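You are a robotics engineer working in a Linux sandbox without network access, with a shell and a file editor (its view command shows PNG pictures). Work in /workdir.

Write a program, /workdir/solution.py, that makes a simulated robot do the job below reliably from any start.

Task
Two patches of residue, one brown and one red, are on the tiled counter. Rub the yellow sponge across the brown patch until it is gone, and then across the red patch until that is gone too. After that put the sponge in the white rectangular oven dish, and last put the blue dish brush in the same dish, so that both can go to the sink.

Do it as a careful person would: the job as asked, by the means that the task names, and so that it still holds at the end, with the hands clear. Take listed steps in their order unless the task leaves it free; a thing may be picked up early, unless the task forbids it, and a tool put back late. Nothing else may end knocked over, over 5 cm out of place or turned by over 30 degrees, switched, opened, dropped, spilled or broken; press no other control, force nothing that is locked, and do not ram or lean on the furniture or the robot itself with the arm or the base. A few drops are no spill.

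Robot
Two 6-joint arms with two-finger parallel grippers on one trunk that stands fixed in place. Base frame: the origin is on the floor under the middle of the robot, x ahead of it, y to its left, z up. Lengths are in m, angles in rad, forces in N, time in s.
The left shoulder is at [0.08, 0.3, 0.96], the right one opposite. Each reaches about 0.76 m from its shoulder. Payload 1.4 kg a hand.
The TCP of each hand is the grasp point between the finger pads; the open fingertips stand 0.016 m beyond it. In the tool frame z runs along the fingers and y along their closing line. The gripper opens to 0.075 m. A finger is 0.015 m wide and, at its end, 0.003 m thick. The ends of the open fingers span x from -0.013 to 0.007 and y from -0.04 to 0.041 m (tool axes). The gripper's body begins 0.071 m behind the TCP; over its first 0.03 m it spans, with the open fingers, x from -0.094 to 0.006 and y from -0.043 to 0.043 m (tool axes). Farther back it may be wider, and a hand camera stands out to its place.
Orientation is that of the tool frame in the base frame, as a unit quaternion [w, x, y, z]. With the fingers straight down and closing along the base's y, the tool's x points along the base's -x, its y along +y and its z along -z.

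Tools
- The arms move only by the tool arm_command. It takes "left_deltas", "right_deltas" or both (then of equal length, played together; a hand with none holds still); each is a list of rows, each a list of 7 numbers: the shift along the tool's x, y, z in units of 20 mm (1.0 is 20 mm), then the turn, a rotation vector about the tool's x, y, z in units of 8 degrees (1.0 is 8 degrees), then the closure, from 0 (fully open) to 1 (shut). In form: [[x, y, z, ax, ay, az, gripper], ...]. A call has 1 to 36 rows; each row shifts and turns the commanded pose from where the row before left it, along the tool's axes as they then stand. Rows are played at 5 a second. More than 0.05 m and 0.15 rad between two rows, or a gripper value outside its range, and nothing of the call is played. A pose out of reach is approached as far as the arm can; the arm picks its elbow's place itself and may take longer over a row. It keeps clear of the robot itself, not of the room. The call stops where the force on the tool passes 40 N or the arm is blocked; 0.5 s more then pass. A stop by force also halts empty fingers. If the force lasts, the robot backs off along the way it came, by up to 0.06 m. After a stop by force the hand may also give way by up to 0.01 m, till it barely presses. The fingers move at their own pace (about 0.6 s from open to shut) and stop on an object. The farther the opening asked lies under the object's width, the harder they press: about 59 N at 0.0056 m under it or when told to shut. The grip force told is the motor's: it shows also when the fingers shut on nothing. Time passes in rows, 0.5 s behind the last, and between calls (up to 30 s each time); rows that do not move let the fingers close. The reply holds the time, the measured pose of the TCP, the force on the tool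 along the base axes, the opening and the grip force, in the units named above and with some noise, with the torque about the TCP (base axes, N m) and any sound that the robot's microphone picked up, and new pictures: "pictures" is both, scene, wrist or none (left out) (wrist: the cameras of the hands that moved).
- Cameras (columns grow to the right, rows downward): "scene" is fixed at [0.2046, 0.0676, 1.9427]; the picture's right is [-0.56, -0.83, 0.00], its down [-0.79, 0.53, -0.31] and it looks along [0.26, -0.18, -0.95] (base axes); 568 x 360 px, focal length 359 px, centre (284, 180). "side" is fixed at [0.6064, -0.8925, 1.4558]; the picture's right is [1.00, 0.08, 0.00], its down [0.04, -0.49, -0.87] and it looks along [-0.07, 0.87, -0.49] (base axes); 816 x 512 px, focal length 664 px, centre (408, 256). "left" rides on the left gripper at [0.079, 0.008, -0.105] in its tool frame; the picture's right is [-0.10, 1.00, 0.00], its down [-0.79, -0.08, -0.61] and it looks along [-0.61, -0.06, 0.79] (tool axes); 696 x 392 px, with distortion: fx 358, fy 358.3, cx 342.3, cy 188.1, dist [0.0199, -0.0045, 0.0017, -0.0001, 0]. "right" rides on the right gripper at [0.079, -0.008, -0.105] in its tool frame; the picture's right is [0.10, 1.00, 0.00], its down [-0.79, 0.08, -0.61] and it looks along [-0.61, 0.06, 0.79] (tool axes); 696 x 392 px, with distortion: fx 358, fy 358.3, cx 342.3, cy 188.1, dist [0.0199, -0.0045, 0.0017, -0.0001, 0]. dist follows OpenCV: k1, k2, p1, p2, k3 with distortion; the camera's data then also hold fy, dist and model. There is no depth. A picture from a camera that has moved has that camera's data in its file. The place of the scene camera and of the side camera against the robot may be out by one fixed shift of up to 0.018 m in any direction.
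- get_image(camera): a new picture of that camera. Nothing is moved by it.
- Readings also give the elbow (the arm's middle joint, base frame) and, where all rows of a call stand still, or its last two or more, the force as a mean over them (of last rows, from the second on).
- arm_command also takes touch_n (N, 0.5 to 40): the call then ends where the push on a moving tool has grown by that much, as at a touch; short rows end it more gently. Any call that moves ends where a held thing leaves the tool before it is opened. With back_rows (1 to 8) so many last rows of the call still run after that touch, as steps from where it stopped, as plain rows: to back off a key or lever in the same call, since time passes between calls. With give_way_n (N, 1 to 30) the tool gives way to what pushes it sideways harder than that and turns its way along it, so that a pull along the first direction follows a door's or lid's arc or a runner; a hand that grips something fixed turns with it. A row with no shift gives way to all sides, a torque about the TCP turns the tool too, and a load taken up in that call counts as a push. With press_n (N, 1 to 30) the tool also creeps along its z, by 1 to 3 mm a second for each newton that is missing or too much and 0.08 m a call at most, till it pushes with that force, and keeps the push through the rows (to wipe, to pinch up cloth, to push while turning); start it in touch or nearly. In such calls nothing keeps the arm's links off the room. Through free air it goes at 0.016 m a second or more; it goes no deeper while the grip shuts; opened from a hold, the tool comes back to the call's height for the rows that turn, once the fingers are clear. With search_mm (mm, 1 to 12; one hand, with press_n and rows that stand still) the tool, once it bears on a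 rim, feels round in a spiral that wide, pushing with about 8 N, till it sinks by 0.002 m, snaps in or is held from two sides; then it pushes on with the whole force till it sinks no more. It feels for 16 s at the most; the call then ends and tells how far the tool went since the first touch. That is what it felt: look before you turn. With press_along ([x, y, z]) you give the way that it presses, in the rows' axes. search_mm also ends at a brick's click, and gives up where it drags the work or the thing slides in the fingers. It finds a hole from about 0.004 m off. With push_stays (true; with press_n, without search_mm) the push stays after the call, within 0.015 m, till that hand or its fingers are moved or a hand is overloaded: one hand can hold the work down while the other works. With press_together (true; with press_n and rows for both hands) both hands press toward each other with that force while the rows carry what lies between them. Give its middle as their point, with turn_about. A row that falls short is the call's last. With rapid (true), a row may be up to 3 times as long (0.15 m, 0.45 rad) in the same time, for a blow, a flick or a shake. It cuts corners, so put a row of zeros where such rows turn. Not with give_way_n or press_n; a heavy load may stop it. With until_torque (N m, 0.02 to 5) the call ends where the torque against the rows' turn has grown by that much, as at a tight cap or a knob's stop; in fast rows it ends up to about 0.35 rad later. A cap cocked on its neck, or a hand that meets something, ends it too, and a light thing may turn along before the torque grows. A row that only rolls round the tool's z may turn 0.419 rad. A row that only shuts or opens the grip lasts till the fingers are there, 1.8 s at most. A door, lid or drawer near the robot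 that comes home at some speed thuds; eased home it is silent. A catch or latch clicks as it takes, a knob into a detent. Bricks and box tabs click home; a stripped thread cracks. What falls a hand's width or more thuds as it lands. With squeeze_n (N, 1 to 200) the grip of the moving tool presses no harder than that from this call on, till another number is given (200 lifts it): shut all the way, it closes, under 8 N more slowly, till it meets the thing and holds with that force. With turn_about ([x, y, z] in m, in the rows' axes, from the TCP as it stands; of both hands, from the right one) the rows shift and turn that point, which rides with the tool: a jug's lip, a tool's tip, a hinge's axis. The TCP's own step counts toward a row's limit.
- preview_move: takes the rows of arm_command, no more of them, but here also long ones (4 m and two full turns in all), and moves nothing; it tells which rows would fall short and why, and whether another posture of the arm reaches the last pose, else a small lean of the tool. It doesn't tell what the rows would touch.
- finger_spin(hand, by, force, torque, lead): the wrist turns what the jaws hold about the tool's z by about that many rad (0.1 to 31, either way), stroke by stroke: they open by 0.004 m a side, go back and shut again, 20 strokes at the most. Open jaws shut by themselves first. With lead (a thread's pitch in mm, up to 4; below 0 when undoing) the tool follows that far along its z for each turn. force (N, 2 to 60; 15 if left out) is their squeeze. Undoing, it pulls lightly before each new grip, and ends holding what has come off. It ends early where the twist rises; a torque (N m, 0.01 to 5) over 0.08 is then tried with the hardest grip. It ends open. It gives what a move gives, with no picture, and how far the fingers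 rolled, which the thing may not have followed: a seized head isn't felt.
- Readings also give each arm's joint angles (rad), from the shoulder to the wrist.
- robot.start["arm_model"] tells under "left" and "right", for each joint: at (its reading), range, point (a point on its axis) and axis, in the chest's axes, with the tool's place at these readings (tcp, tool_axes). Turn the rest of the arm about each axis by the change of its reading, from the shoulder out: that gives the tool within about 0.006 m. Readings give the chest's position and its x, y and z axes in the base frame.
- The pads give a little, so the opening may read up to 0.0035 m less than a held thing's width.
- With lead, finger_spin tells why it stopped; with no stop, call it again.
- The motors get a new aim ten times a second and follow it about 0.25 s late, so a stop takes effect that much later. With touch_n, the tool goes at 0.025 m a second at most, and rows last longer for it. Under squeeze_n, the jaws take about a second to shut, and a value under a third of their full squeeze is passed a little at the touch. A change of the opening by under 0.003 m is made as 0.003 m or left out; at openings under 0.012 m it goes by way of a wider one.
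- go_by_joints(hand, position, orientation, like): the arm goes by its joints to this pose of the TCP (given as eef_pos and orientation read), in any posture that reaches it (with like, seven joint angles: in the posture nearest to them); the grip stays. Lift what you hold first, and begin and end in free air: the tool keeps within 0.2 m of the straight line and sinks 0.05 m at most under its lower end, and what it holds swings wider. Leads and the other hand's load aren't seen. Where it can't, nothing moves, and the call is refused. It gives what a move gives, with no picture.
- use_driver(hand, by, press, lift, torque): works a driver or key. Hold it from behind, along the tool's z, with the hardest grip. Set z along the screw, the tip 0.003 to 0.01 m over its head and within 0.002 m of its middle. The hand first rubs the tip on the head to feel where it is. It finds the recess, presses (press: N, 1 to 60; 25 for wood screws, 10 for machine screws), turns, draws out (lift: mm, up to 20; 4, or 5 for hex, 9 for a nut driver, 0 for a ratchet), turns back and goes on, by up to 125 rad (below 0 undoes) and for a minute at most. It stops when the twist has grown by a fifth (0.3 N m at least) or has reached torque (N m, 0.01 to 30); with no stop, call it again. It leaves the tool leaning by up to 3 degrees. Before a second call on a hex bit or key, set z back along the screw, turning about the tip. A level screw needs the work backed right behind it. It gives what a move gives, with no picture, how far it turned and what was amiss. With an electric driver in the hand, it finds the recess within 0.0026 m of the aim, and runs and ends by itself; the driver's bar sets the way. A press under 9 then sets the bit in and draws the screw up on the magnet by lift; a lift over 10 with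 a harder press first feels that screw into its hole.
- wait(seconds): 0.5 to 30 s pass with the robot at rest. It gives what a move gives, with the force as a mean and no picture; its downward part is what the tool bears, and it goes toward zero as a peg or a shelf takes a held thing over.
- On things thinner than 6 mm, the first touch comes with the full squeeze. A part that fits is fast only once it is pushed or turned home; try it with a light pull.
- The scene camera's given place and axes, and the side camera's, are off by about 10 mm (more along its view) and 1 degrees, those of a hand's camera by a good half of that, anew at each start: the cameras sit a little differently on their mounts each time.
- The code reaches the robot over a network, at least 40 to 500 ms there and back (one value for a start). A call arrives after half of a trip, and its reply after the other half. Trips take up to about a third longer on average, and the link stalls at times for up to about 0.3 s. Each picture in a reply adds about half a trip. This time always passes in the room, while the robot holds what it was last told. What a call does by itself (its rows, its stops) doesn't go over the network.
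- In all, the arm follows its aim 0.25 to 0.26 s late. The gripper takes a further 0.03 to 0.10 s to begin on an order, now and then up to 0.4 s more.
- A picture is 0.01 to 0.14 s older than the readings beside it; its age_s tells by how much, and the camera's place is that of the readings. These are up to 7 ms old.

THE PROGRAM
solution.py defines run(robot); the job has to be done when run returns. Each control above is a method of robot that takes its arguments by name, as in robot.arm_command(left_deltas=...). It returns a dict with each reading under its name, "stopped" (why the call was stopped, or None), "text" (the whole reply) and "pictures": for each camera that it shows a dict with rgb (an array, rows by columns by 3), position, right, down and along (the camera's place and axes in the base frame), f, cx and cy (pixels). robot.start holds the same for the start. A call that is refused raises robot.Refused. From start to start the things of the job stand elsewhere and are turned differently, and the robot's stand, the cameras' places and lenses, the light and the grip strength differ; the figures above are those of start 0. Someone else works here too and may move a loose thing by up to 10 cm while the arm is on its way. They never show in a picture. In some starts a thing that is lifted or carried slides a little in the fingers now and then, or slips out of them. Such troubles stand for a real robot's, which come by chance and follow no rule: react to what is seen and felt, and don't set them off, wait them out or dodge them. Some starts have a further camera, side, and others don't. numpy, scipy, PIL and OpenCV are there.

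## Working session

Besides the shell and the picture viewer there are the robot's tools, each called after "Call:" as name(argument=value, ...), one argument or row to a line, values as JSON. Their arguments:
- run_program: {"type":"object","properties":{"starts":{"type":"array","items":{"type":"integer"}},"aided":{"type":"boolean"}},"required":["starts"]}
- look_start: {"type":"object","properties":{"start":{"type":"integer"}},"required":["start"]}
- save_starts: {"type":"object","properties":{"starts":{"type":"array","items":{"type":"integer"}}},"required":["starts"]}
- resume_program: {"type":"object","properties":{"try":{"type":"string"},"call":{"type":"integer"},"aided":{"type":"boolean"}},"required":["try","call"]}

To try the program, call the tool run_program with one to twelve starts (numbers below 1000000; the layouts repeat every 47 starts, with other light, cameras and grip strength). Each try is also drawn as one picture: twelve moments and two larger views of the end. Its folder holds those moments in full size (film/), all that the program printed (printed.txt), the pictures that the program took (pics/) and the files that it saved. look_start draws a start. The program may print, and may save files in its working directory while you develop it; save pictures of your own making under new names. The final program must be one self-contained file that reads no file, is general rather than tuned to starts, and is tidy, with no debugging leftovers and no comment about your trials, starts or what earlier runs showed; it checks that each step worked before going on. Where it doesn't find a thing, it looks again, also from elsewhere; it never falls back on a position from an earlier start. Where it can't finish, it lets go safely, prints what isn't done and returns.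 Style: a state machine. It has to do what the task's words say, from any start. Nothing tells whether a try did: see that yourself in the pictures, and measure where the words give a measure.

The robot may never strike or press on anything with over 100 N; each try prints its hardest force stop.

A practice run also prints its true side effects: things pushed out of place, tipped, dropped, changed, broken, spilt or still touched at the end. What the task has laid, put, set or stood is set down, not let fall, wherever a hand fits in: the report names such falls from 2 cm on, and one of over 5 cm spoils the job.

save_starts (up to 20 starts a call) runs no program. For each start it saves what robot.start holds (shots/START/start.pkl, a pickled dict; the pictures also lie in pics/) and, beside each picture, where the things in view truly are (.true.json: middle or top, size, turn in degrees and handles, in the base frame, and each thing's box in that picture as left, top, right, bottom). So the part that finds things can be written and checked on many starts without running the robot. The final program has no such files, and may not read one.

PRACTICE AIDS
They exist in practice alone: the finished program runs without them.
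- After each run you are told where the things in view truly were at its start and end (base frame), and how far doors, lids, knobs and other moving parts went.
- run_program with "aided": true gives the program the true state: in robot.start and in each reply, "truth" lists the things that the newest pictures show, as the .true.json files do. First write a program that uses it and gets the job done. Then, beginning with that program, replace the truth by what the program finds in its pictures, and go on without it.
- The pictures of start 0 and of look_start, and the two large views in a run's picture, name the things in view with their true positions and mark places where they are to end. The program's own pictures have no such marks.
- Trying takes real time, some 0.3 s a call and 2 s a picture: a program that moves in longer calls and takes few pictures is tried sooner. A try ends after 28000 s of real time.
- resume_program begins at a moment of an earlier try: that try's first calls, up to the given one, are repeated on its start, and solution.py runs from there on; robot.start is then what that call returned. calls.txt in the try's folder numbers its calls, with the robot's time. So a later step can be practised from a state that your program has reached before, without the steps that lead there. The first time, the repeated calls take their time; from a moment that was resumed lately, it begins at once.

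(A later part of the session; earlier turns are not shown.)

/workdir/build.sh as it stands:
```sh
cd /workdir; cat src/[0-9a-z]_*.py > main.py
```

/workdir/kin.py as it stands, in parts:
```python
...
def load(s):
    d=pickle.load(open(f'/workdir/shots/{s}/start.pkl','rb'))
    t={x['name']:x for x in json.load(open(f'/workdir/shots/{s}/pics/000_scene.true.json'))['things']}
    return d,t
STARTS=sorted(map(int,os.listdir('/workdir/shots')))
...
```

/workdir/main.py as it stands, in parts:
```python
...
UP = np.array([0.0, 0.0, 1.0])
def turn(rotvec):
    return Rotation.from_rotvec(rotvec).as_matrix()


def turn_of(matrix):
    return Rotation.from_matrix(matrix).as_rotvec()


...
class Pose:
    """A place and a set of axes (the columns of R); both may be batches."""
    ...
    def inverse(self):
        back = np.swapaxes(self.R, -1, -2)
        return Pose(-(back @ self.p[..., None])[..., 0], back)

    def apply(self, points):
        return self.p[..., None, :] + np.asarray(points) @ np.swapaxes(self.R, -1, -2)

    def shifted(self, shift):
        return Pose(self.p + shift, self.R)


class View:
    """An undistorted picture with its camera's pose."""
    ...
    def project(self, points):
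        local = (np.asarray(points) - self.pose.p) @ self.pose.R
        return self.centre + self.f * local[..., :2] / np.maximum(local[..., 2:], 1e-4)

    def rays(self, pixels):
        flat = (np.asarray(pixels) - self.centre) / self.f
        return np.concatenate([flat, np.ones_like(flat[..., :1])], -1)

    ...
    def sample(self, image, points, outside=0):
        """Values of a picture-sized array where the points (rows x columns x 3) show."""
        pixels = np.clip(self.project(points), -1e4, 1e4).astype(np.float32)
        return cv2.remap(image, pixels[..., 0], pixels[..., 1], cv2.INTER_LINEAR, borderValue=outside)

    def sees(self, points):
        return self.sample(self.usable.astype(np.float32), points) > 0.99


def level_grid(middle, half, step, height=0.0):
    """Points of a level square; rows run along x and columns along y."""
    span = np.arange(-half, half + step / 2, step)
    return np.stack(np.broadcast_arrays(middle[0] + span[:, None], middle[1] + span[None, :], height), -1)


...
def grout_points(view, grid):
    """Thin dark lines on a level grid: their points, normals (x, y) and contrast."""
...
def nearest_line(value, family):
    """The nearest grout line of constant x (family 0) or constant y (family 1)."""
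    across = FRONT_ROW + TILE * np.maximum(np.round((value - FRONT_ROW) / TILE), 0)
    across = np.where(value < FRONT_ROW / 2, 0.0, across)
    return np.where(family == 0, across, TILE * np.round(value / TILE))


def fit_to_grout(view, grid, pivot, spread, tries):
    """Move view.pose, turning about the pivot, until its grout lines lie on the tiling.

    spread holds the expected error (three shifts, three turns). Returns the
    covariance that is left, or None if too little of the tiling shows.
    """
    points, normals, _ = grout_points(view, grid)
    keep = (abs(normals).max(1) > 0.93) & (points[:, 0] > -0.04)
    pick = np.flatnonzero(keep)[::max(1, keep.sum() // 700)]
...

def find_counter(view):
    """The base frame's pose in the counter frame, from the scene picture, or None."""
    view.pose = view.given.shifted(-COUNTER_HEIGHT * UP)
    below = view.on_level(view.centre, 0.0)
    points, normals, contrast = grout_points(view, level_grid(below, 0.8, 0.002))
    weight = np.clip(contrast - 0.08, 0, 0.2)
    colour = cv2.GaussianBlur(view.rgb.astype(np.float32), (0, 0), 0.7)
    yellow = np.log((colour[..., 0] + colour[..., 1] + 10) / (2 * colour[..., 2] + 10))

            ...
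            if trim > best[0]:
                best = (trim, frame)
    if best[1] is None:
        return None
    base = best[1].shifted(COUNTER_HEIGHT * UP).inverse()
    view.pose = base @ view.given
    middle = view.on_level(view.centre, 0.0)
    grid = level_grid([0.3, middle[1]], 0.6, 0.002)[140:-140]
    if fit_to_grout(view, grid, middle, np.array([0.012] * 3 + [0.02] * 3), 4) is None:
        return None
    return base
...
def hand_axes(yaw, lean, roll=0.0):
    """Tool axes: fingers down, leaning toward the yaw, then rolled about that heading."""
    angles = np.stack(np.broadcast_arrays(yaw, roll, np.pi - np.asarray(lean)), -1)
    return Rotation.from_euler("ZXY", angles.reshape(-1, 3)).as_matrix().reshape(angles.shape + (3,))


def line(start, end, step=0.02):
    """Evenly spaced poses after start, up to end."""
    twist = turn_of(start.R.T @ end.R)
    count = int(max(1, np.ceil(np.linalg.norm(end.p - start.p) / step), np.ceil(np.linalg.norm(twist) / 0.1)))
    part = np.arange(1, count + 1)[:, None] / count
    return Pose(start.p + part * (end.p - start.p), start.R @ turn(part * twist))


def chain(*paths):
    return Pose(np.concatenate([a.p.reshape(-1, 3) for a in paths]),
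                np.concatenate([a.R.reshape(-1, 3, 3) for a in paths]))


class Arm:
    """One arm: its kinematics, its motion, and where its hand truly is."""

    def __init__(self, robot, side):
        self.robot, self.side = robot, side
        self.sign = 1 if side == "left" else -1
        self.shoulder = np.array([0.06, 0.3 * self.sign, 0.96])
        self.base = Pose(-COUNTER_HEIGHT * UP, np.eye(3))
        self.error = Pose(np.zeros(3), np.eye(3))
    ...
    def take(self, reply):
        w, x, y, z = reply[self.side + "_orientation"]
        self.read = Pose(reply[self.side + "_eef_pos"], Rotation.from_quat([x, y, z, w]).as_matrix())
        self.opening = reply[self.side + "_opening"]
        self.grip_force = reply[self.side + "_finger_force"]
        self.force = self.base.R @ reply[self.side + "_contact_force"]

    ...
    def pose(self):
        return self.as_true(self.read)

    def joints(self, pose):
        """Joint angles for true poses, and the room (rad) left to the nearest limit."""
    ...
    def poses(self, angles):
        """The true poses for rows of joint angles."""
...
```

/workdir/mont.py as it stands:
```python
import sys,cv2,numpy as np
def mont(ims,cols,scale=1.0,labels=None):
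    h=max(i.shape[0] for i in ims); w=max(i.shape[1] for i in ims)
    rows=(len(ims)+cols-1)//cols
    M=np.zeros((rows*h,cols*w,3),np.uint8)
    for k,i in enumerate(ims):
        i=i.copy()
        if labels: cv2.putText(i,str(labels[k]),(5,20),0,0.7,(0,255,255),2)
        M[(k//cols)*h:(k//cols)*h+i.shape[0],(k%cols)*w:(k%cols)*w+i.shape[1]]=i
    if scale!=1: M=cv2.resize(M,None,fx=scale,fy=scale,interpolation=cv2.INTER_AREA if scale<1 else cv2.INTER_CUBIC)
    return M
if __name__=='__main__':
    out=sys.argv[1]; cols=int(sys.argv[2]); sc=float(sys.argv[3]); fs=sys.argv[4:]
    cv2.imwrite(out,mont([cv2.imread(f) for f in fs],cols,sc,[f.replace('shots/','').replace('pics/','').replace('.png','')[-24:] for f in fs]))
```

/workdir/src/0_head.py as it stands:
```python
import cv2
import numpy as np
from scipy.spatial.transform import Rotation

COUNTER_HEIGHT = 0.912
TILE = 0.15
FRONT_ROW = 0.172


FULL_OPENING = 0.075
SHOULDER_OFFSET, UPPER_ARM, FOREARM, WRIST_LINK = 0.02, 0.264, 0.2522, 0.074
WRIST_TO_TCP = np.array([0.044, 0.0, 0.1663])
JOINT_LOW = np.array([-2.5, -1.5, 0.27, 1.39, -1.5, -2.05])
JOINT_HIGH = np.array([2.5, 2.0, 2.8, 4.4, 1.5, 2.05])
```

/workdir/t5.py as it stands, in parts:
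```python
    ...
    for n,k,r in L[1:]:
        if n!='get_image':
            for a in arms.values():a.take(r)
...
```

View /workdir/v/a.png

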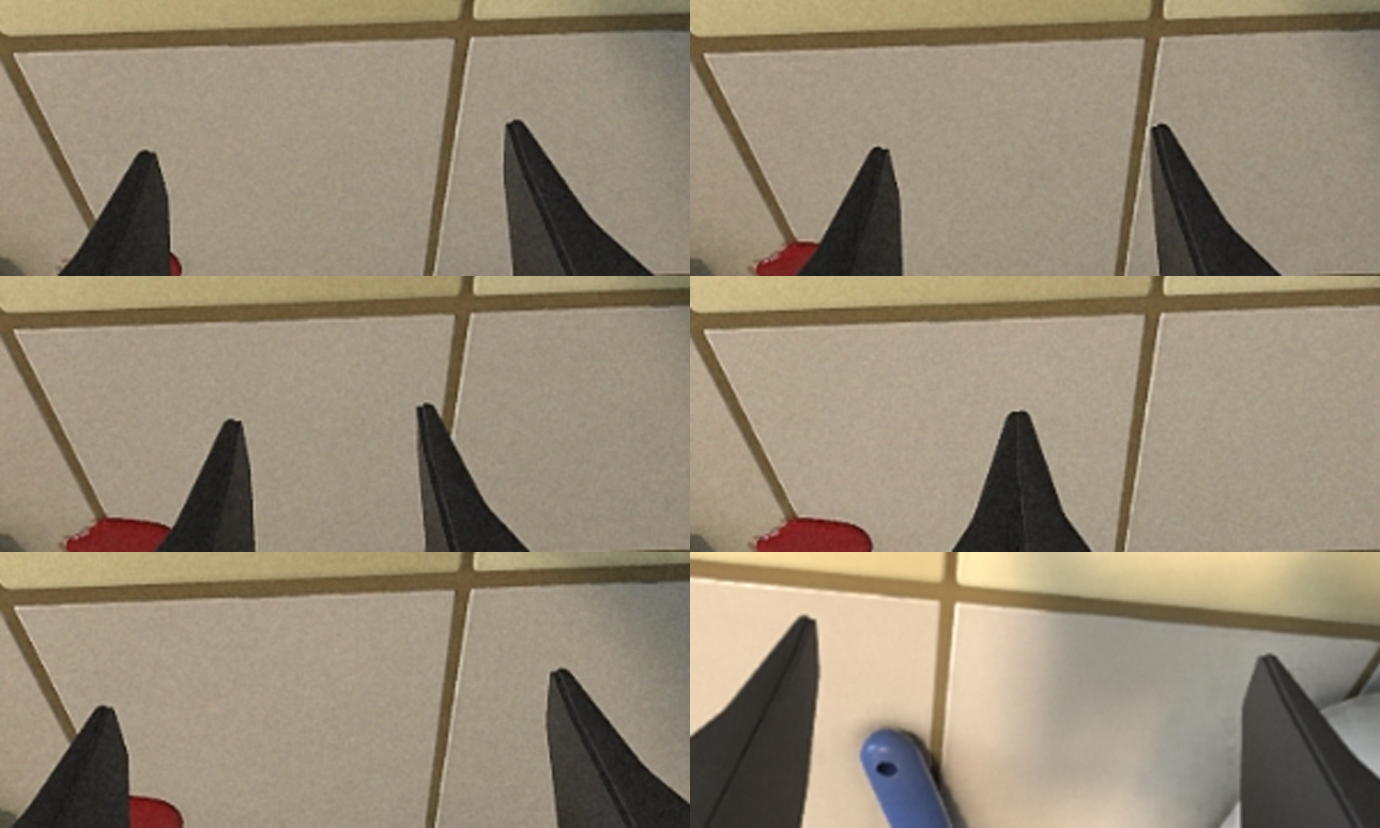

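```bash
cd /workdir; cat > t6.py <<'E'
from main import *
from kin import load,STARTS
import pickle
np.set_printoptions(precision=4,suppress=True,linewidth=200)
def tips(v,mount,opening):
    g=cv2.GaussianBlur(v.rgb.max(2).astype('f4'),(0,0),.8);v.pose=mount;out=[]
    for s in(-1,1):
        u=v.project([.003,s*(opening/2+.002),.016]);c=np.round(u).astype(int)
        w=g[c[1]-35:c[1]+60,c[0]-45:c[0]+45]
        lo=np.percentile(w,8);hi=np.percentile(w,60)
        m=cv2.morphologyEx((w<lo+.4*(hi-lo)).astype('u1'),cv2.MORPH_OPEN,np.ones((4,4)))
        n,lab=cv2.connectedComponents(m);k=np.bincount(lab[-1][lab[-1]>0]).argmax()
        r,cc=np.nonzero(lab==k);t=r<r.min()+4
        out.append([cc[t].mean()+c[0]-45,r.min()+c[1]-35])
    return np.array(out)
for run in('006_start0','006_start41','006_start10'):
    L=pickle.load(open(f'runs/{run}/log.pkl','rb'))
    class Rb: start=L[0][2]
    for h in('left','right'):
        a=Arm(Rb,h);rs=[r for n,k,r in L[1:] if h in r['pictures']][-5:]
        print(h,[(r[h+'_opening'],round(np.linalg.norm(np.diff(tips(View(r['pictures'][h]),a.mount,r[h+'_opening']),axis=0)),1)) for r in rs if r[h+'_opening']>.02])
for h in('left','right'):
    T=[];M=[]
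    for s in STARTS:
        class Rb: start=load(s)[0]
        a=Arm(Rb,h);v=View(Rb.start['pictures'][h]);T.append(tips(v,a.mount,.075));M.append(a.mount)
    T=np.array(T);m=np.median(T,0);good=(abs(T-m).max((1,2))<30);m=T[good].mean(0);print(h,good.sum(),m.ravel(),T[good].std(0).ravel())
    mount=Pose(np.mean([x.p for x in M],0),Rotation.from_matrix([x.R for x in M]).mean().as_matrix());print(mount.p,mount.R,np.std([x.p for x in M],0))
    r=v.rays(m)@mount.R.T
    print(mount.p+r*((.016-mount.p[2])/r[:,2:]))
E
python3 t6.py
```

```text
left [(0.06, np.float64(177.6)), (0.045, np.float64(135.9)), (0.03, np.float64(93.8)), (0.075, np.float64(220.2))]
right [(0.06, np.float64(167.1)), (0.045, np.float64(127.4)), (0.03, np.float64(87.8)), (0.075, np.float64(206.5))]
left [(0.0601, np.float64(161.4)), (0.0449, np.float64(123.3)), (0.03, np.float64(85.3)), (0.0749, np.float64(199.6))]
right [(0.0601, np.float64(164.8)), (0.0449, np.float64(126.1)), (0.03, np.float64(87.0)), (0.0742, np.float64(202.4))]
left [(0.0599, np.float64(155.9)), (0.0451, np.float64(119.5)), (0.03, np.float64(82.5)), (0.0751, np.float64(193.5))]
right [(0.0599, np.float64(173.3)), (0.0451, np.float64(132.2)), (0.03, np.float64(91.4)), (0.0751, np.float64(214.2))]
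left 59 [241.278  158.9661 443.6427 141.8305] [11.3756  8.5072 10.4178  9.0557]
[ 0.0792  0.0077 -0.1045] [[-0.0978 -0.7871 -0.609 ]
 [ 0.9952 -0.0773 -0.0599]
 [ 0.     -0.6119  0.7909]] [0.0006 0.0005 0.0005]
[[ 0.0048 -0.04    0.016 ]
 [ 0.0049  0.04    0.016 ]]
right 56 [243.249  143.8036 444.1181 160.6964] [10.0018 10.0648  9.2266  9.2908]
[ 0.0792 -0.0078 -0.1048] [[ 0.0975 -0.7872 -0.6089]
 [ 0.9952  0.0771  0.0597]
 [-0.0001 -0.6119  0.791 ]] [0.0006 0.0006 0.0005]
[[ 0.0039 -0.039   0.016 ]
 [ 0.0039  0.041   0.016 ]]
```

```bash
cd /workdir; cat > t7.py <<'E'
from main import *
import pickle,sys
from scipy.optimize import least_squares
from t5 import overlay
from mont import mont
np.set_printoptions(precision=1,suppress=True,linewidth=200)
exec(open('t6.py').read().split('for run in')[0].split('linewidth=200)')[1])
data={}
for run in('006_start0','006_start41','006_start10'):
    L=pickle.load(open(f'runs/{run}/log.pkl','rb'))
    class Rb: start=L[0][2]
    v=View(Rb.start['pictures']['scene']);base=find_counter(v)
    for h in('left','right'):
        a=Arm(Rb,h);a.base=base;rs=[r for n,k,r in L[1:] if h in r['pictures']]
        a.take(rs[-1]);v=View(rs[-1]['pictures'][h]);nom=a.read.inverse()@v.given
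        T=tips(v,nom,.075)
        def f(t):
            v.pose=nom.shifted(t);return (v.project([[.006,-.0392,.014],[.006,.0392,.014]])-T).ravel()
        t=least_squares(f,np.zeros(3)).x;mount=nom.shifted(t);print(run,h,'mount',t*1000,f(t))
        obs=[]
        for r in rs[:-5]:
            a.take(r);v=View(r['pictures'][h]);P=a.pose;v.pose=P@mount
            v.usable=cv2.erode((cv2.blur(v.rgb.mean(2),(9,9))>np.percentile(v.rgb.mean(2),85)*.42).astype('u1'),np.ones((3,3)))>0
            v.usable=cv2.morphologyEx(v.usable.astype('u1'),cv2.MORPH_CLOSE,np.ones((21,21)))>0
            cov=fit_to_grout(v,level_grid(P.p,.35,.0015),P.p,np.array([.015]*3+[.04]*3),12)
            if cov is None: continue
            Tr=v.pose@mount.inverse();q=a.joints(P)[0]
            sd=np.sqrt(np.diag(cov))
            if sd[:3].max()<.002: obs.append((q,a.read,Tr,cov))
        data[run,h]=(base,obs)
pickle.dump(data,open('obs.pkl','wb'))
E
python3 t7.py
cat > t8.py <<'E'
from main import *
import pickle
from kin import load
from scipy.optimize import least_squares
np.set_printoptions(precision=1,suppress=True,linewidth=200)
data=pickle.load(open('obs.pkl','rb'))
class Rb: start=load(0)[0]
for (run,h),(base,obs) in data.items():
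    a=Arm(Rb,h);a.base=base
    Q=np.array([o[0] for o in obs]);T=chain(*[o[2] for o in obs]);Rd=chain(*[o[1] for o in obs])
    def model(x):
        P=a.poses(Q+x[9:15]+np.outer(np.sin(Q[:,1]),[0,x[15],0,0,0,0]))
        return Pose([x[0],x[1],0],turn(x[2]*UP))@P@Pose(x[3:6],turn(x[6:9]))
    def res(x):
        P=model(x);return np.hstack([(T.p-P.p)*1000,np.degrees(turn_of(T.R@np.swapaxes(P.R,1,2)))])
    print(run,h,len(obs))
    for name,sig in(('tool',[.03,.03,.03]+[.01]*3+[.06]*3+[1e-6]*7),('toolrot',[.03,.03,.03]+[1e-6]*3+[.06]*3+[1e-6]*7),('joint',[.03,.03,.03]+[.001]*3+[.01]*3+[.05]*6+[1e-6]),('all',[.03,.03,.03]+[.005]*3+[.06]*3+[.02]*7)):
        sig=np.array(sig)
        x=least_squares(lambda z:np.r_[(res(z*sig)/[1.5,1.5,1.5,.4,.4,.4]).ravel(),z],np.zeros(16),loss='cauchy').x*sig
        r=res(x);print('  ',name,np.median(abs(r),0)*1.48,'|',x[:2]*1000,np.degrees(x[2]).round(1),x[3:6]*1000,np.degrees(x[6:9]),np.degrees(x[9:]))
    if run.endswith('41'): print(r.T)
E
python3 t8.py
```

```text
006_start0 left mount [-9.6  1.7  7. ] [-0.  -0.1  0.   0.1]
006_start0 right mount [-0.7  2.3  2.9] [ 0.1 -0.6 -0.1  0.6]
006_start41 left mount [ 4.1 -0.   0.7] [ 0.1  0.8 -0.1 -0.8]
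006_start41 right mount [-4.6 -2.6 -2.4] [ 0.  -0.4 -0.   0.5]
006_start10 left mount [ 9.1 -7.4 -2.7] [ 0.1  1.5 -0.1 -1.4]
006_start10 right mount [-8.1  9.1  2.3] [ 0.1 -0.7 -0.1  0.8]
006_start0 left 16
   tool [1.  4.6 1.9 1.1 0.9 0.4] | [-25.5 -24.1] -0.0 [0.6 3.2 5.1] [-1.9  0.6  3.4] [-0.  0.  0. -0.  0.  0.  0.]
   toolrot [1.7 2.7 9.  0.9 1.  0.4] | [-19.7 -23.1] 0.9 [0. 0. 0.] [-1.6  0.6  4.3] [-0.  0.  0. -0.  0.  0.  0.]
   joint [0.9 1.6 1.  0.2 0.1 0.2] | [-15.  -26.2] 0.3 [ 0.1  0.1 -0.1] [0.1 0.3 0. ] [-0.7 -0.2  1.2 -1.   1.7  2.9  0. ]
   all [0.9 1.2 0.5 0.2 0.1 0.2] | [-16.2 -28.2] -0.1 [ 0.4  2.1 -0.1] [0.1 0.4 2.7] [-0.3 -0.7  1.5 -0.9  1.7  0.3  0.4]
006_start0 right 16
   tool [0.6 1.7 2.3 0.5 2.7 0.3] | [-27.5 -17.5] 0.2 [-2.9  0.3 -0.7] [ 0.5 -0.7  1.6] [ 0. -0. -0.  0. -0.  0. -0.]
   toolrot [0.9 2.6 2.4 0.6 3.  0.3] | [-23.1 -16.3] -0.4 [-0.  0. -0.] [ 0.1 -0.5  1.1] [ 0. -0. -0.  0. -0.  0. -0.]
   joint [0.7 2.  0.6 0.2 0.1 0.3] | [-36.1 -15.8] 0.0 [-0.9 -0.3  0.2] [-0.   0.2  0.1] [-0.   0.2  0.1  2.7 -0.3  1.4  0. ]
   all [0.8 1.6 0.6 0.2 0.1 0.3] | [-36.5 -16. ] 0.1 [-1.8  0.4  1.3] [-0.   0.2  1.4] [ 0.  -0.   0.1  2.6 -0.3  0.2  0.2]
006_start41 left 17
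   tool [1.2 2.6 2.3 0.5 4.5 0.3] | [ 8.1 16.1] -1.9 [-1.7 -2.2 -2. ] [ 0.2 -0.4 -3.4] [-0. -0. -0.  0. -0.  0. -0.]
   toolrot [2.  2.4 3.5 0.5 4.5 0.3] | [ 6.5 15.7] -2.5 [-0. -0. -0.] [ 0.  -0.5 -3.9] [ 0. -0. -0.  0.  0. -0. -0.]
   joint [0.8 1.2 1.  0.4 0.2 0.3] | [ 4.  22.5] -0.8 [-0.2  0.4 -0.1] [ 0.1 -0.3 -0.2] [-1.  -0.4  0.7  3.4  0.3 -2.9  0. ]
   all [1.1 1.  0.6 0.4 0.1 0.3] | [-0.  18.2] -1.6 [-0.4 -1.4 -0.1] [ 0.1 -0.4 -2.9] [-0.3 -0.6  0.8  3.4  0.3 -0.3  0.2]
[[ -1.4   0.5   1.2  -0.2  -0.9  -1.7   0.2  -0.   -0.6   0.1 -20.    0.7   1.7  -2.5   0.    0.3   2.9]
 [  2.2   0.   -0.8   0.5   0.7  -1.5   0.8  -3.7  -0.1  -0.4   6.8   0.    1.7   0.4  -3.   -0.6  -0.3]
 [ -0.3  -1.   -0.    0.6   0.2   0.8   0.2   0.4   0.2  -0.4  25.7   0.2  -0.9  -0.4  -1.   -1.3   0.5]
 [  0.2   0.6  -0.7  -0.    0.2  -0.2  -0.1  -0.2   0.1  -0.8   0.7  -0.2   0.5   0.2   0.4  -0.9  -0.7]
 [  0.1  -0.1  -0.2  -0.   -0.2   0.    0.   -0.   -0.2  -0.3   2.9  -0.   -0.1  -0.1  -0.1  -0.2   0. ]
 [  0.    0.4  -0.2   0.2  -0.2  -0.1   0.1   0.1   0.2  -0.2   0.4  -0.2   0.1  -0.3  -0.   -0.1   0.2]]
006_start41 right 14
   tool [1.6 2.9 2.2 1.  0.8 0.6] | [ 6.7 27.2] -1.8 [-2.4 -2.   3.4] [-1.4  0.1 -1.5] [-0.  0.  0. -0.  0. -0.  0.]
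   toolrot [2.7 2.1 6.4 0.9 0.6 0.6] | [12.1 25.6] -2.3 [-0. -0.  0.] [-1.5  0.3 -2. ] [-0.  0.  0. -0.  0. -0.  0.]
   joint [1.9 1.8 1.1 0.3 0.2 0.3] | [ 3.1 32.4] -0.8 [-1.3 -0.1 -0.4] [-0.4 -0.8 -0. ] [-1.6  0.8  0.  -0.2  1.5 -2.  -0. ]
   all [1.2 1.9 1.3 0.3 0.2 0.3] | [ 7.4 25.5] -2.0 [-2.  -1.3 -1.9] [-0.4 -0.9 -1.8] [-0.3  1.1  0.1  0.   1.5 -0.2 -0.3]
[[  1.3  -0.6   3.1  -0.3   0.4  -1.1  10.8  -0.1  -1.5  -0.4   0.4  -4.5   0.3   1. ]
 [ -0.6  -4.    1.5   0.2 -10.5   0.8   0.2   1.1  -6.    0.3   2.   -2.1  -0.4  -1.6]
 [ -0.5   0.9  -6.9  -0.1   5.9  -0.6 -11.8   0.5  -0.5   0.9   0.1   3.1  -0.9  -0.9]
 [ -0.1  -0.4  -1.    0.    3.    0.    2.    0.6  -0.2  -0.2   0.3  -0.1   0.5   0. ]
 [ -0.4  -0.   -1.4  -0.1   1.1  -0.   -1.4  -0.    0.2   0.1  -0.2   0.6  -0.1   0. ]
 [ -0.2  -0.1  -1.3   0.    1.   -0.2   3.2   0.3  -0.   -0.    0.2  -0.3   0.2  -0.1]]
006_start10 left 17
   tool [1.8 4.5 1.2 1.2 0.7 0.4] | [-21.6 -11.6] -0.3 [2.  1.3 3.6] [ 0.3  1.7 -1.7] [-0.  0.  0. -0. -0.  0.  0.]
   toolrot [1.8 2.9 6.4 1.2 0.6 0.5] | [-20.2 -11.5] 0.1 [0. 0. 0.] [ 0.4  1.8 -1.3] [-0.  0.  0. -0. -0.  0.  0.]
   joint [0.9 1.2 1.3 0.3 0.1 0.2] | [-10.5 -11.2] 0.4 [ 0.1  0.9 -0.4] [ 0.4  0.2 -0.2] [ 0.  -0.5  1.5 -0.5 -0.9 -0.9  0. ]
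   all [0.9 1.  0.8 0.3 0.1 0.2] | [-10.1 -11.3] 0.4 [-0.   0.6 -1.3] [ 0.4  0.2 -1. ] [-0.  -0.7  1.8 -0.3 -0.9 -0.1  0.3]
006_start10 right 16
   tool [1.8 1.7 2.2 0.9 0.6 0.7] | [-21.7  -7.5] -0.2 [1.3 0.1 5.4] [-1.5  2.   3.2] [ 0.  0.  0. -0.  0.  0.  0.]
   toolrot [1.9 5.  7.9 0.8 0.6 0.7] | [-19.9  -5.2] -0.3 [ 0. -0.  0.] [-1.5  2.   3.1] [-0.  0.  0. -0.  0. -0.  0.]
   joint [1.2 1.3 0.8 0.2 0.1 0.2] | [-11.6  -9.9] -0.1 [-0.5 -1.7  0.3] [-0.2 -0.4  0.2] [-0.5 -0.   0.9 -1.6  1.8  2.7 -0. ]
   all [0.9 1.  0.8 0.2 0.1 0.2] | [-11.7 -11.4] -0.3 [-0.9  0.   1.4] [-0.1 -0.5  2.8] [-0.2  0.1  0.5 -1.8  1.8  0.2 -0.1]
```

```bash
cd /workdir; python3 - <<'E'
s=open('src/a_view.py').read()
i=s.index('def fit_to_grout');j=s.index('def find_counter')
s=s[:i]+'''def fit_to_grout(view, grid, pivot, prior, tries=1):
    """Move view.pose, turning about the pivot, until its grout lines lie on the tiling.

    prior is the covariance of the pose's error (three shifts, three turns). Returns
    the change, the covariance left and the fit's merit, or None if too little fits.
    """
    points, normals, contrast = grout_points(view, grid)
    keep = (abs(normals).max(1) > 0.93) & (points[:, 0] > -0.04) & (contrast > 0.1)
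    pick = np.flatnonzero(keep)[::max(1, keep.sum() // 600)]
    if len(pick) < 50:
        return None
    family = abs(normals[pick]).argmax(1)
    rays = points[pick] - view.pose.p
    rays /= np.linalg.norm(rays, axis=1)[:, None]
    lever, index, stiffness = view.pose.p - pivot, np.arange(len(pick)), np.linalg.inv(prior)

    def misses(changes):
        """For each of some pose changes, how far each point is off its line, in pixels."""
        R = turn(changes[:, 3:])
        eye = pivot + changes[:, :3] + R @ lever
        turned = rays @ np.swapaxes(R, 1, 2)
        reach = eye[:, 2:] / np.maximum(-turned[..., 2], 0.02)
        along = reach * turned[:, index, family]
        value = eye[:, family] + along
        footprint = reach / view.f * np.hypot(1, along / eye[:, 2:])
        return (value - nearest_line(value, family)) / np.hypot(footprint, 0.0005)

    def merit(changes, width):
        return np.exp(-0.5 * (misses(changes) / width) ** 2).sum(1) - 3 * (changes @ stiffness * changes).sum(1)

    def settle(change):
        for width in (14, 10, 7, 5, 3.5, 2.5, 2, 1.5, 1.2, 1.2):
            trial = misses(change + np.vstack([np.zeros(6), 1e-5 * np.eye(6)]))
            slope = np.clip((trial[1:] - trial[0]).T / 1e-5, -3000, 3000)
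            weight = 0.2 / width ** 2 / (1 + (trial[0] / width) ** 2) ** 2
            normal = slope.T @ (slope * weight[:, None]) + stiffness
            change = change - np.linalg.solve(normal, slope.T @ (weight * trial[0]) + stiffness @ change)
        return change, np.linalg.inv(normal), merit(change[None], 1.5)[0]

    guesses = np.random.default_rng(0).multivariate_normal(np.zeros(6), prior, 50 * tries)
    guesses = np.vstack([np.zeros(6), guesses[np.argsort(-merit(guesses, 8))[:tries - 1]]])
    change, covariance, worth = max(map(settle, guesses), key=lambda found: found[2])
    on_line = abs(misses(change[None])[0]) < 2
    if worth < 40 or on_line.mean() < 0.35:
        return None
    R = turn(change[3:])
    view.pose = Pose(pivot + change[:3] + R @ lever, R @ view.pose.R)
    return change, covariance, worth


'''+s[j:]
s=s.replace("np.array([0.012] * 3 + [0.02] * 3), 4)","np.diag([0.012] * 3 + [0.02] * 3) ** 2, 4)")
open('src/a_view.py','w').write(s)
s=open('src/c_arm.py').read()
i=s.index('class Arm:')
s=s[:i]+'''def finger_points(opening):
    """Corners of the two fingers in the tool frame (2 x corners x 3)."""
    one = FINGER + [0, opening / 2, 0]
    return np.array([one * [1, -1, 1], one])


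class Arm:
    """One arm: its kinematics, its camera and its motion.

    The motors' readings are off by a few degrees. The errors (stand, joint zeros,
    hand) are learnt from the grout lines that the hand's camera sees.
    """

    def __init__(self, robot, side, base):
        self.robot, self.side, self.base = robot, side, base
        self.shoulder = np.array([0.06, 0.3 if side == "left" else -0.3, 0.96])
        self.forget()
        self.take(robot.start)
        self.aim, self.closure = self.read, 0.0
        self.stated_mount = self.read.inverse() @ View(robot.start["pictures"][side]).given
        self.mount = self.stated_mount

    def forget(self):
        self.errors, self.doubt = np.zeros(len(ERROR_SPREAD)), np.diag(ERROR_SPREAD ** 2)

    def take(self, reply):
        w, x, y, z = reply[self.side + "_orientation"]
        self.read = Pose(reply[self.side + "_eef_pos"], Rotation.from_quat([x, y, z, w]).as_matrix())
        self.opening = reply[self.side + "_opening"]
        self.grip_force = reply[self.side + "_finger_force"]
        self.force = self.base.R @ reply[self.side + "_contact_force"]

    # Kinematics as the motors know it, in the base frame.

    def inverse(self, pose):
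        wrist = pose.p - pose.R @ WRIST_TO_TCP - self.shoulder
        swing = np.arctan2(wrist[..., 1], wrist[..., 0])
        local = turn(-swing.reshape(-1, 1) * UP).reshape(pose.R.shape) @ pose.R
        x, z = local[..., 0], local[..., 2]
        lean = np.arctan2(z[..., 0], -z[..., 2])
        out = np.hypot(wrist[..., 0], wrist[..., 1]) - SHOULDER_OFFSET - WRIST_LINK * np.sin(lean)
        up = wrist[..., 2] + WRIST_LINK * np.cos(lean)
        cosine = (out ** 2 + up ** 2 - UPPER_ARM ** 2 - FOREARM ** 2) / (2 * UPPER_ARM * FOREARM)
        bend = np.arccos(np.clip(cosine, -1, 1))
        upper = np.arctan2(out, up) - np.arctan2(FOREARM * np.sin(bend), UPPER_ARM + FOREARM * np.cos(bend))
        plain = -np.stack([np.cos(lean), 0 * lean, np.sin(lean)], -1)
        roll = np.arctan2((np.cross(plain, x) * z).sum(-1), (plain * x).sum(-1))
        return np.stack([swing, upper, bend, lean + upper + bend, np.arcsin(np.clip(z[..., 1], -1, 1)), roll], -1)

    def forward(self, angles):
        swing, upper, bend, pitch, side, roll = np.moveaxis(angles, -1, 0)
        lean = pitch - upper - bend
        lengths, slopes = np.array([UPPER_ARM, FOREARM, WRIST_LINK]), np.stack([upper, upper + bend, np.pi - lean], -1)
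        out = SHOULDER_OFFSET + np.sin(slopes) @ lengths
        wrist = self.shoulder + np.stack([out * np.cos(swing), out * np.sin(swing), np.cos(slopes) @ lengths], -1)
        R = hand_axes(swing, lean)
        R = R @ Rotation.from_euler("XZ", np.stack([-side, roll], -1).reshape(-1, 2)).as_matrix().reshape(R.shape)
        return Pose(wrist + R @ WRIST_TO_TCP, R)

    # Kinematics with the errors taken out, in the counter frame.

    def frames(self, errors):
        stand = Pose(self.base.p + [errors[0], errors[1], 0], turn(errors[2] * UP) @ self.base.R)
        zeros = errors[3:9] + [0, 0, 0, errors[4] + errors[5] - errors[4] - errors[5], 0, 0]
        return stand, zeros, Pose(errors[9:12], turn(errors[12:]))

    def poses(self, angles, errors=None):
        stand, zeros, hand = self.frames(self.errors if errors is None else errors)
        return stand @ self.forward(angles + zeros) @ hand

    def joints(self, pose):
        stand, zeros, hand = self.frames(self.errors)
        return self.inverse(stand.inverse() @ pose @ hand.inverse()) - zeros

    def room(self, pose):
        """How far (rad) the joints stay from their limits; below 0 is out of reach."""
        angles = self.joints(pose)
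        return np.minimum(angles - JOINT_LOW, JOINT_HIGH - angles).min(-1)

    @property
    def pose(self):
        return self.poses(self.inverse(self.read))

    @property
    def foot(self):
        return self.frames(self.errors)[0].apply([self.shoulder])[0] * [1, 1, 0]

    def arc(self, start, end, step=0.03):
        """Poses from start to end along a straight line in joint space."""
        first, last = self.joints(start), self.joints(end)
        fine = self.poses(np.linspace(first, last, 61))
        effort = np.maximum(np.linalg.norm(np.diff(fine.p, axis=0), axis=1) / step,
                            np.linalg.norm(turn_of(np.swapaxes(fine.R[:-1], 1, 2) @ fine.R[1:]), axis=1) / 0.11)
        done = np.concatenate([[0], np.cumsum(effort + 1e-9)])
        part = np.interp(np.linspace(0, done[-1], int(done[-1]) + 2)[1:], done, np.linspace(0, 1, 61))
        return self.poses(first + part[:, None] * (last - first))

    # The hand's camera.

    def snap(self):
        view = View(self.robot.get_image(camera=self.side)["pictures"][self.side])
        view.angles, view.opening = self.inverse(self.read), self.opening
        return view

    def find_mount(self, views):
        """Place the camera on the hand by where the open fingertips show in some views."""
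        light = np.max([v.rgb.max(2) / np.percentile(v.rgb.max(2), 80) for v in views], 0).astype(np.float32)
        light = cv2.GaussianBlur(light, (0, 0), 0.8)
        view, seen = views[0], []
        tips = np.array([FINGERTIP * [1, side, 1] + [0, side * view.opening / 2, 0] for side in (-1, 1)])
        view.pose = self.stated_mount
        for col, row in view.project(tips).round().astype(int):
            window = light[row - 45:row + 60, col - 50:col + 50]
            dark, bright = np.percentile(window, [4, 70])
            finger = (window < dark + 0.4 * (bright - dark)).astype(np.uint8)
            labels = cv2.connectedComponents(cv2.morphologyEx(finger, cv2.MORPH_OPEN, np.ones((3, 3))))[1]
            rows, cols = np.nonzero(labels == np.bincount(labels[-1], labels[-1] > 0).argmax())
            seen.append([cols[rows < rows.min() + 4].mean() + col - 50, rows.min() + row - 45])

        def misses(shift):
            view.pose = self.stated_mount.shifted(shift)
            return (view.project(tips) - seen).ravel()

        fit = least_squares(misses, np.zeros(3))
        if abs(fit.fun).max() > 4 or abs(fit.x).max() > 0.022:
            return False
        self.mount = self.stated_mount.shifted(fit.x)
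        return True

    def register(self, view, hidden=(), tries=2):
        """Give a view its true pose and learn from it. Returns the fit's merit, 0 for none.

        hidden holds point sets whose outlines cover no tiles.
        """
        hand = self.poses(view.angles)
        view.pose, view.hand = hand @ self.mount, hand
        view.usable[:] = True
        view.usable[-70:] = False
        for finger in finger_points(view.opening):
            view.usable &= ~view.outline(hand.apply(finger), 6)
        beside_fingers = view.usable.copy()
        for points in hidden:
            view.usable &= ~view.outline(points, 4)
        nudged = chain(*(self.poses(view.angles, self.errors + 1e-4 * e) for e in np.eye(len(self.errors))))
        slope = np.hstack([nudged.p - hand.p, turn_of(nudged.R @ hand.R.T)]).T / 1e-4
        prior = slope @ self.doubt @ slope.T + np.diag(POSE_PLAY ** 2)
        fit = fit_to_grout(view, level_grid(hand.p, 0.36, 0.0015), hand.p, prior, tries)
        view.usable = beside_fingers
        if fit is None:
            return 0.0
        change, covariance, merit = fit
        gain = self.doubt @ slope.T @ np.linalg.inv(prior)
        self.errors = self.errors + gain @ change
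        self.doubt = self.doubt - gain @ (prior - covariance) @ gain.T
        view.hand = view.pose @ self.mount.inverse()
        return merit

    def calibrate(self, views, hidden=()):
        """Learn the errors afresh from some views. True if they agree."""
        outcomes = []
        for first in range(len(views)):
            self.forget()
            merits = [self.register(view, hidden, 8) for view in views[first:] + views[:first]]
            outcomes.append((merits, self.errors, self.doubt))
        merits, self.errors, self.doubt = max(outcomes, key=lambda outcome: sum(outcome[0]))
        return sum(merit > 100 for merit in merits) >= 3
'''
s=s.replace("        zeros = errors[3:9] + [0, 0, 0, errors[4] + errors[5] - errors[4] - errors[5], 0, 0]\n        return stand, zeros,","        return stand, errors[3:9],")
open('src/c_arm.py','w').write(s)
s=open('src/a_view.py').read()
s=s.replace('''    def sees(self''','''    def outline(self, points, grow=0):
        """The pixels that the hull of some points covers."""
        mask = np.zeros(self.rgb.shape[:2], np.uint8)
        ahead = points[(points - self.pose.p) @ self.pose.R[:, 2] > 0.01]
        if len(ahead) > 2:
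            hull = cv2.convexHull(np.clip(self.project(ahead), -2e4, 2e4).round().astype(np.int32))
            cv2.fillConvexPoly(mask, hull, 1)
        return cv2.dilate(mask, np.ones((2 * grow + 1,) * 2, np.uint8)) > 0

    def sees(self''')
open('src/a_view.py','w').write(s)
s=open('src/0_head.py').read()
s=s.replace("from scipy.spatial","from scipy.optimize import least_squares\nfrom scipy.spatial")
s=s.rstrip()+'''
ERROR_SPREAD = np.array([0.018, 0.018, 0.015] + [0.012, 0.012, 0.018, 0.04, 0.04, 0.04] + [0.0012] * 3 + [0.008] * 3)
POSE_PLAY = np.array([0.001] * 3 + [0.004] * 3)
FINGERTIP = np.array([0.006, 0.0017, 0.014])
FINGER = np.array([[0.007, 0, 0.016], [0.007, 0.003, 0.016], [-0.008, 0, 0.016], [-0.008, 0.003, 0.016],
                   [0.013, 0, -0.06], [0.013, 0.025, -0.06], [-0.05, 0, -0.035], [-0.05, 0.012, -0.06]])


'''
open('src/0_head.py','w').write(s)
E
sh build.sh
cat > rep.py <<'E'
from main import *
import pickle
from mont import mont
np.set_printoptions(precision=1,suppress=True,linewidth=200)
def replay(run,verbose=False):
    L=pickle.load(open(f'runs/{run}/log.pkl','rb'))
    class Rb: start=L[0][2]
    sv=View(Rb.start['pictures']['scene']);base=find_counter(sv);out={};arms={}
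    for h in('left','right'):
        a=arms[h]=Arm(Rb,h,base);vs=[]
        for i,(n,k,r) in enumerate(L[1:]):
            if n!='get_image' and h+'_eef_pos' in r: a.take(r)
            if h in r.get('pictures',{}):
                v=View(r['pictures'][h]);v.angles=a.inverse(a.read);v.opening=a.opening;v.i=i+1;vs.append(v)
        if len(vs)<3: continue
        ok=a.find_mount(vs[:4]);ok2=a.calibrate(vs[:4])
        m=[]
        for v in vs:
            p0=a.poses(v.angles);mm=a.register(v);m.append((round(mm),round(np.linalg.norm(v.hand.p-p0.p)*1000,1)))
        if verbose: print(run,h,ok,ok2,(a.mount.p-a.stated_mount.p)*1000,a.errors[:2]*1000,np.degrees(a.errors[2:9]),' '.join('%d:%.1f'%x for x in m))
        out[h]=vs
    return L,sv,arms,out
if __name__=='__main__':
    import sys
    for r in sys.argv[1:]: replay(r,True)
E
python3 rep.py 005_start{1,0,8,21} 006_start{0,41,10}
```

```text
005_start1 left True True [-2.5 -1.6  0.1] [-23.4  30. ] [-0.2 -0.3  0.1  0.1  2.7  1.7 -0.2] 507:2.6 323:0.9 253:0.7 804:1.7 308:0.7 695:2.4 295:2.0
005_start1 right True True [-0.6 -3.7  3.9] [-5.6 35. ] [ 0.  -0.  -0.   0.8 -1.4  1.1 -1.7] 651:1.4 636:0.8 419:1.4 358:0.9 297:1.1
005_start0 left True True [-10.    1.9   6.6] [-17.3 -24.5] [-0.4 -0.4  0.1  0.5 -1.6  1.7  2.4] 379:1.8 304:0.2 295:0.6 455:2.1 396:1.6 580:2.3 330:3.8
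005_start0 right True True [-1.   2.9  2.3] [-32.4 -18.8] [ 0.1  0.3 -0.   0.3  2.1 -0.5  1.7] 405:0.5 394:0.6 260:0.9 364:0.4 415:1.2
005_start8 left True True [ 4.9 -1.3  0.6] [-0.4 16.2] [ 0.5  0.3  0.2  0.7 -1.8 -1.5 -1.8] 634:1.7 439:0.3 222:0.4 655:1.6 372:1.4 754:1.9 291:3.2
005_start8 right True True [10.5 -4.  -3.2] [ 8.3 15.3] [ 0.6  0.3 -0.5  2.4 -3.3 -0.1  2. ] 698:2.6 479:1.5 669:1.8 596:2.3 337:1.3
005_start21 left True True [-2.8  2.8  1. ] [-15.5   5.1] [-0.5 -0.4 -0.   0.2  2.6  0.6 -3.7] 650:2.1 453:0.7 422:0.9 698:1.6 381:1.4 697:2.5 363:3.7
005_start21 right True True [-8.  -0.1 13. ] [-4.   5.1] [ 0.4  0.3 -0.5  1.4 -1.  -2.3  0. ] 435:1.4 443:0.4 442:1.1 416:1.3 348:1.4
006_start0 left True True [-10.1   1.9   6.5] [-17.2 -27.2] [-0.2 -0.2 -0.1  1.4 -0.9  1.6  2.7] 337:1.5 416:1.2 565:1.7 577:0.8 248:0.9 442:3.1 507:0.9 459:5.8 465:0.5 479:1.5 277:1.9 649:2.3 521:2.6 338:2.1 376:2.2 564:2.7 659:2.9 604:2.4 479:2.3 525:2.1 678:2.0 681:1.8
006_start0 right True True [-1.1  2.8  2.3] [-34.7 -15.1] [-0.2  0.1  0.1  0.2  2.7 -0.3  1.3] 327:0.9 349:1.5 255:1.0 393:0.8 517:1.4 363:1.6 428:1.4 0:0.0 298:1.4 374:0.6 0:0.0 404:2.6 337:0.9 488:3.0 550:1.9 0:0.0 651:2.0 656:2.0 672:1.9 326:1.6 343:1.5 656:1.4
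006_start41 left True True [ 3.3 -0.2  0.9] [ 3.3 28.4] [-1.2 -0.7 -0.4  1.   3.7  0.1 -3. ] 485:1.4 509:1.0 640:1.7 701:1.4 606:1.5 662:3.2 680:0.9 707:5.9 597:0.4 551:1.1 368:1.9 702:1.7 691:2.5 641:2.5 729:2.5 594:2.2 834:2.7 839:2.5 770:2.1 757:1.9 869:1.7 852:1.8
006_start41 right True True [-5.4 -2.1 -1.6] [10.3 38. ] [-1.6 -1.1  0.3  0.4 -0.6  1.6 -2.2] 268:1.5 328:1.4 183:1.3 322:1.0 449:2.0 413:1.8 409:1.6 185:2.9 183:1.6 318:1.0 0:0.0 376:2.7 239:0.6 394:2.9 551:1.7 0:0.0 563:2.1 577:1.9 544:1.8 546:1.6 639:1.5 576:1.4
006_start10 left True True [ 8.6 -6.9 -3.5] [-11.2 -13.1] [ 0.2  0.1 -0.4  1.7 -0.4 -1.  -1. ] 283:1.1 596:1.2 584:1.3 657:1.2 344:1.2 492:3.1 652:0.8 600:6.0 523:0.5 516:1.6 555:2.0 745:1.9 676:2.7 393:1.9 591:2.7 602:2.0 748:2.6 737:2.3 662:2.0 682:2.1 842:2.0 777:2.1
006_start10 right True True [-7.9  9.6  1.7] [-10.3  -8.6] [-0.5 -0.2  0.2  0.7 -1.7  1.9  2.6] 451:1.3 390:1.2 469:1.3 631:1.0 702:1.3 515:1.2 513:1.8 414:4.0 446:1.2 586:1.3 0:0.0 593:2.7 485:1.1 411:2.8 525:2.1 0:0.0 661:2.2 677:2.1 724:2.0 749:2.0 423:1.8 678:1.5
```

```bash
cd /workdir; cat > t9.py <<'E'
import main,rep,numpy as np,sys
for T,F in eval(sys.argv[1]):
    main.TILE=T;main.FRONT_ROW=F;D=[];M=0;E=[]
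    for run in('006_start0','006_start41','006_start10'):
        L,sv,arms,out=rep.replay(run)
        for h,vs in out.items():
            a=arms[h];E.append(np.r_[np.degrees(a.errors[3:6]),a.errors[9:12]*1000])
            for v in vs[:17]:
                p0=a.poses(v.angles);m=a.register(v);M+=m
                if m: D.append(v.hand.p-p0.p)
    print(T,F,(np.sqrt(np.mean(np.square(D),0))*1000).round(2).tolist(),round(M),np.mean(E,0).round(2).tolist())
E
python3 t9.py "[(.15,.172),(.151,.173)]" & python3 t9.py "[(.152,.174),(.153,.175)]"; wait
```

```text
0.152 0.174 [0.52, 0.86, 0.48] 47655 [-0.38, 0.16, 0.12, -0.15, -0.05, -0.66]
0.153 0.175 [0.45, 0.8, 0.48] 47915 [-0.37, 0.26, -0.25, 0.21, 0.05, -0.82]
0.15 0.172 [1.01, 1.22, 0.65] 46568 [-0.33, -0.06, 0.89, -0.98, -0.22, -0.28]
0.151 0.173 [0.75, 1.01, 0.53] 47107 [-0.39, 0.04, 0.52, -0.57, -0.14, -0.5]
```

```bash
cd /workdir; python3 t9.py "[(.1524,.173),(.1524,.175)]" & python3 t9.py "[(.1524,.177),(.154,.177)]"; wait
sed -i 's/^TILE = .*/TILE = 0.1524/; s/^FRONT_ROW = .*/FRONT_ROW = 0.175/' src/0_head.py; sh build.sh
cat > t10.py <<'E'
from rep import *
L,sv,arms,out=replay('005_start1')
def orth(v,mid,z,half=.2,res=.0006):
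    g=level_grid(mid,half,res,z);im=v.sample(v.rgb,g)[:,:,::-1].copy();im[~v.sees(g)]//=3
    for k in np.arange(-half,half,.05):
        i=int(round((k+half)/res));cv2.line(im,(i,0),(i,8),(0,0,255));cv2.line(im,(0,i),(8,i),(0,0,255));cv2.putText(im,'%.2f'%k,(i,20),0,.35,(0,0,255));cv2.putText(im,'%.2f'%k,(10,i),0,.35,(0,0,255))
    return im
a=arms['right'];st=a.frames(a.errors)[0]
c=st.apply([[.6,-.12,.912]])[0];print(c*1000)
vs=out['right']
cv2.imwrite('v/a.png',mont([orth(vs[2],c,.06),orth(vs[3],c,.06),orth(vs[2],c,.006),orth(vs[3],c,.006)],2))
E
python3 t10.py
```

```text
0.1524 0.177 [0.71, 0.8, 0.63] 47397 [-0.35, -0.08, 0.14, 0.49, 0.48, -0.58]
0.154 0.177 [0.72, 0.84, 0.47] 48040 [-0.35, 0.26, -0.57, 0.82, 0.29, -0.89]
0.1524 0.173 [0.86, 0.89, 0.66] 47038 [-0.38, 0.33, -0.1, -0.23, -0.27, -0.85]
0.1524 0.175 [0.37, 0.81, 0.43] 47993 [-0.37, 0.15, -0.0, 0.13, 0.1, -0.65]
[172.6 -63.   -0. ]
```

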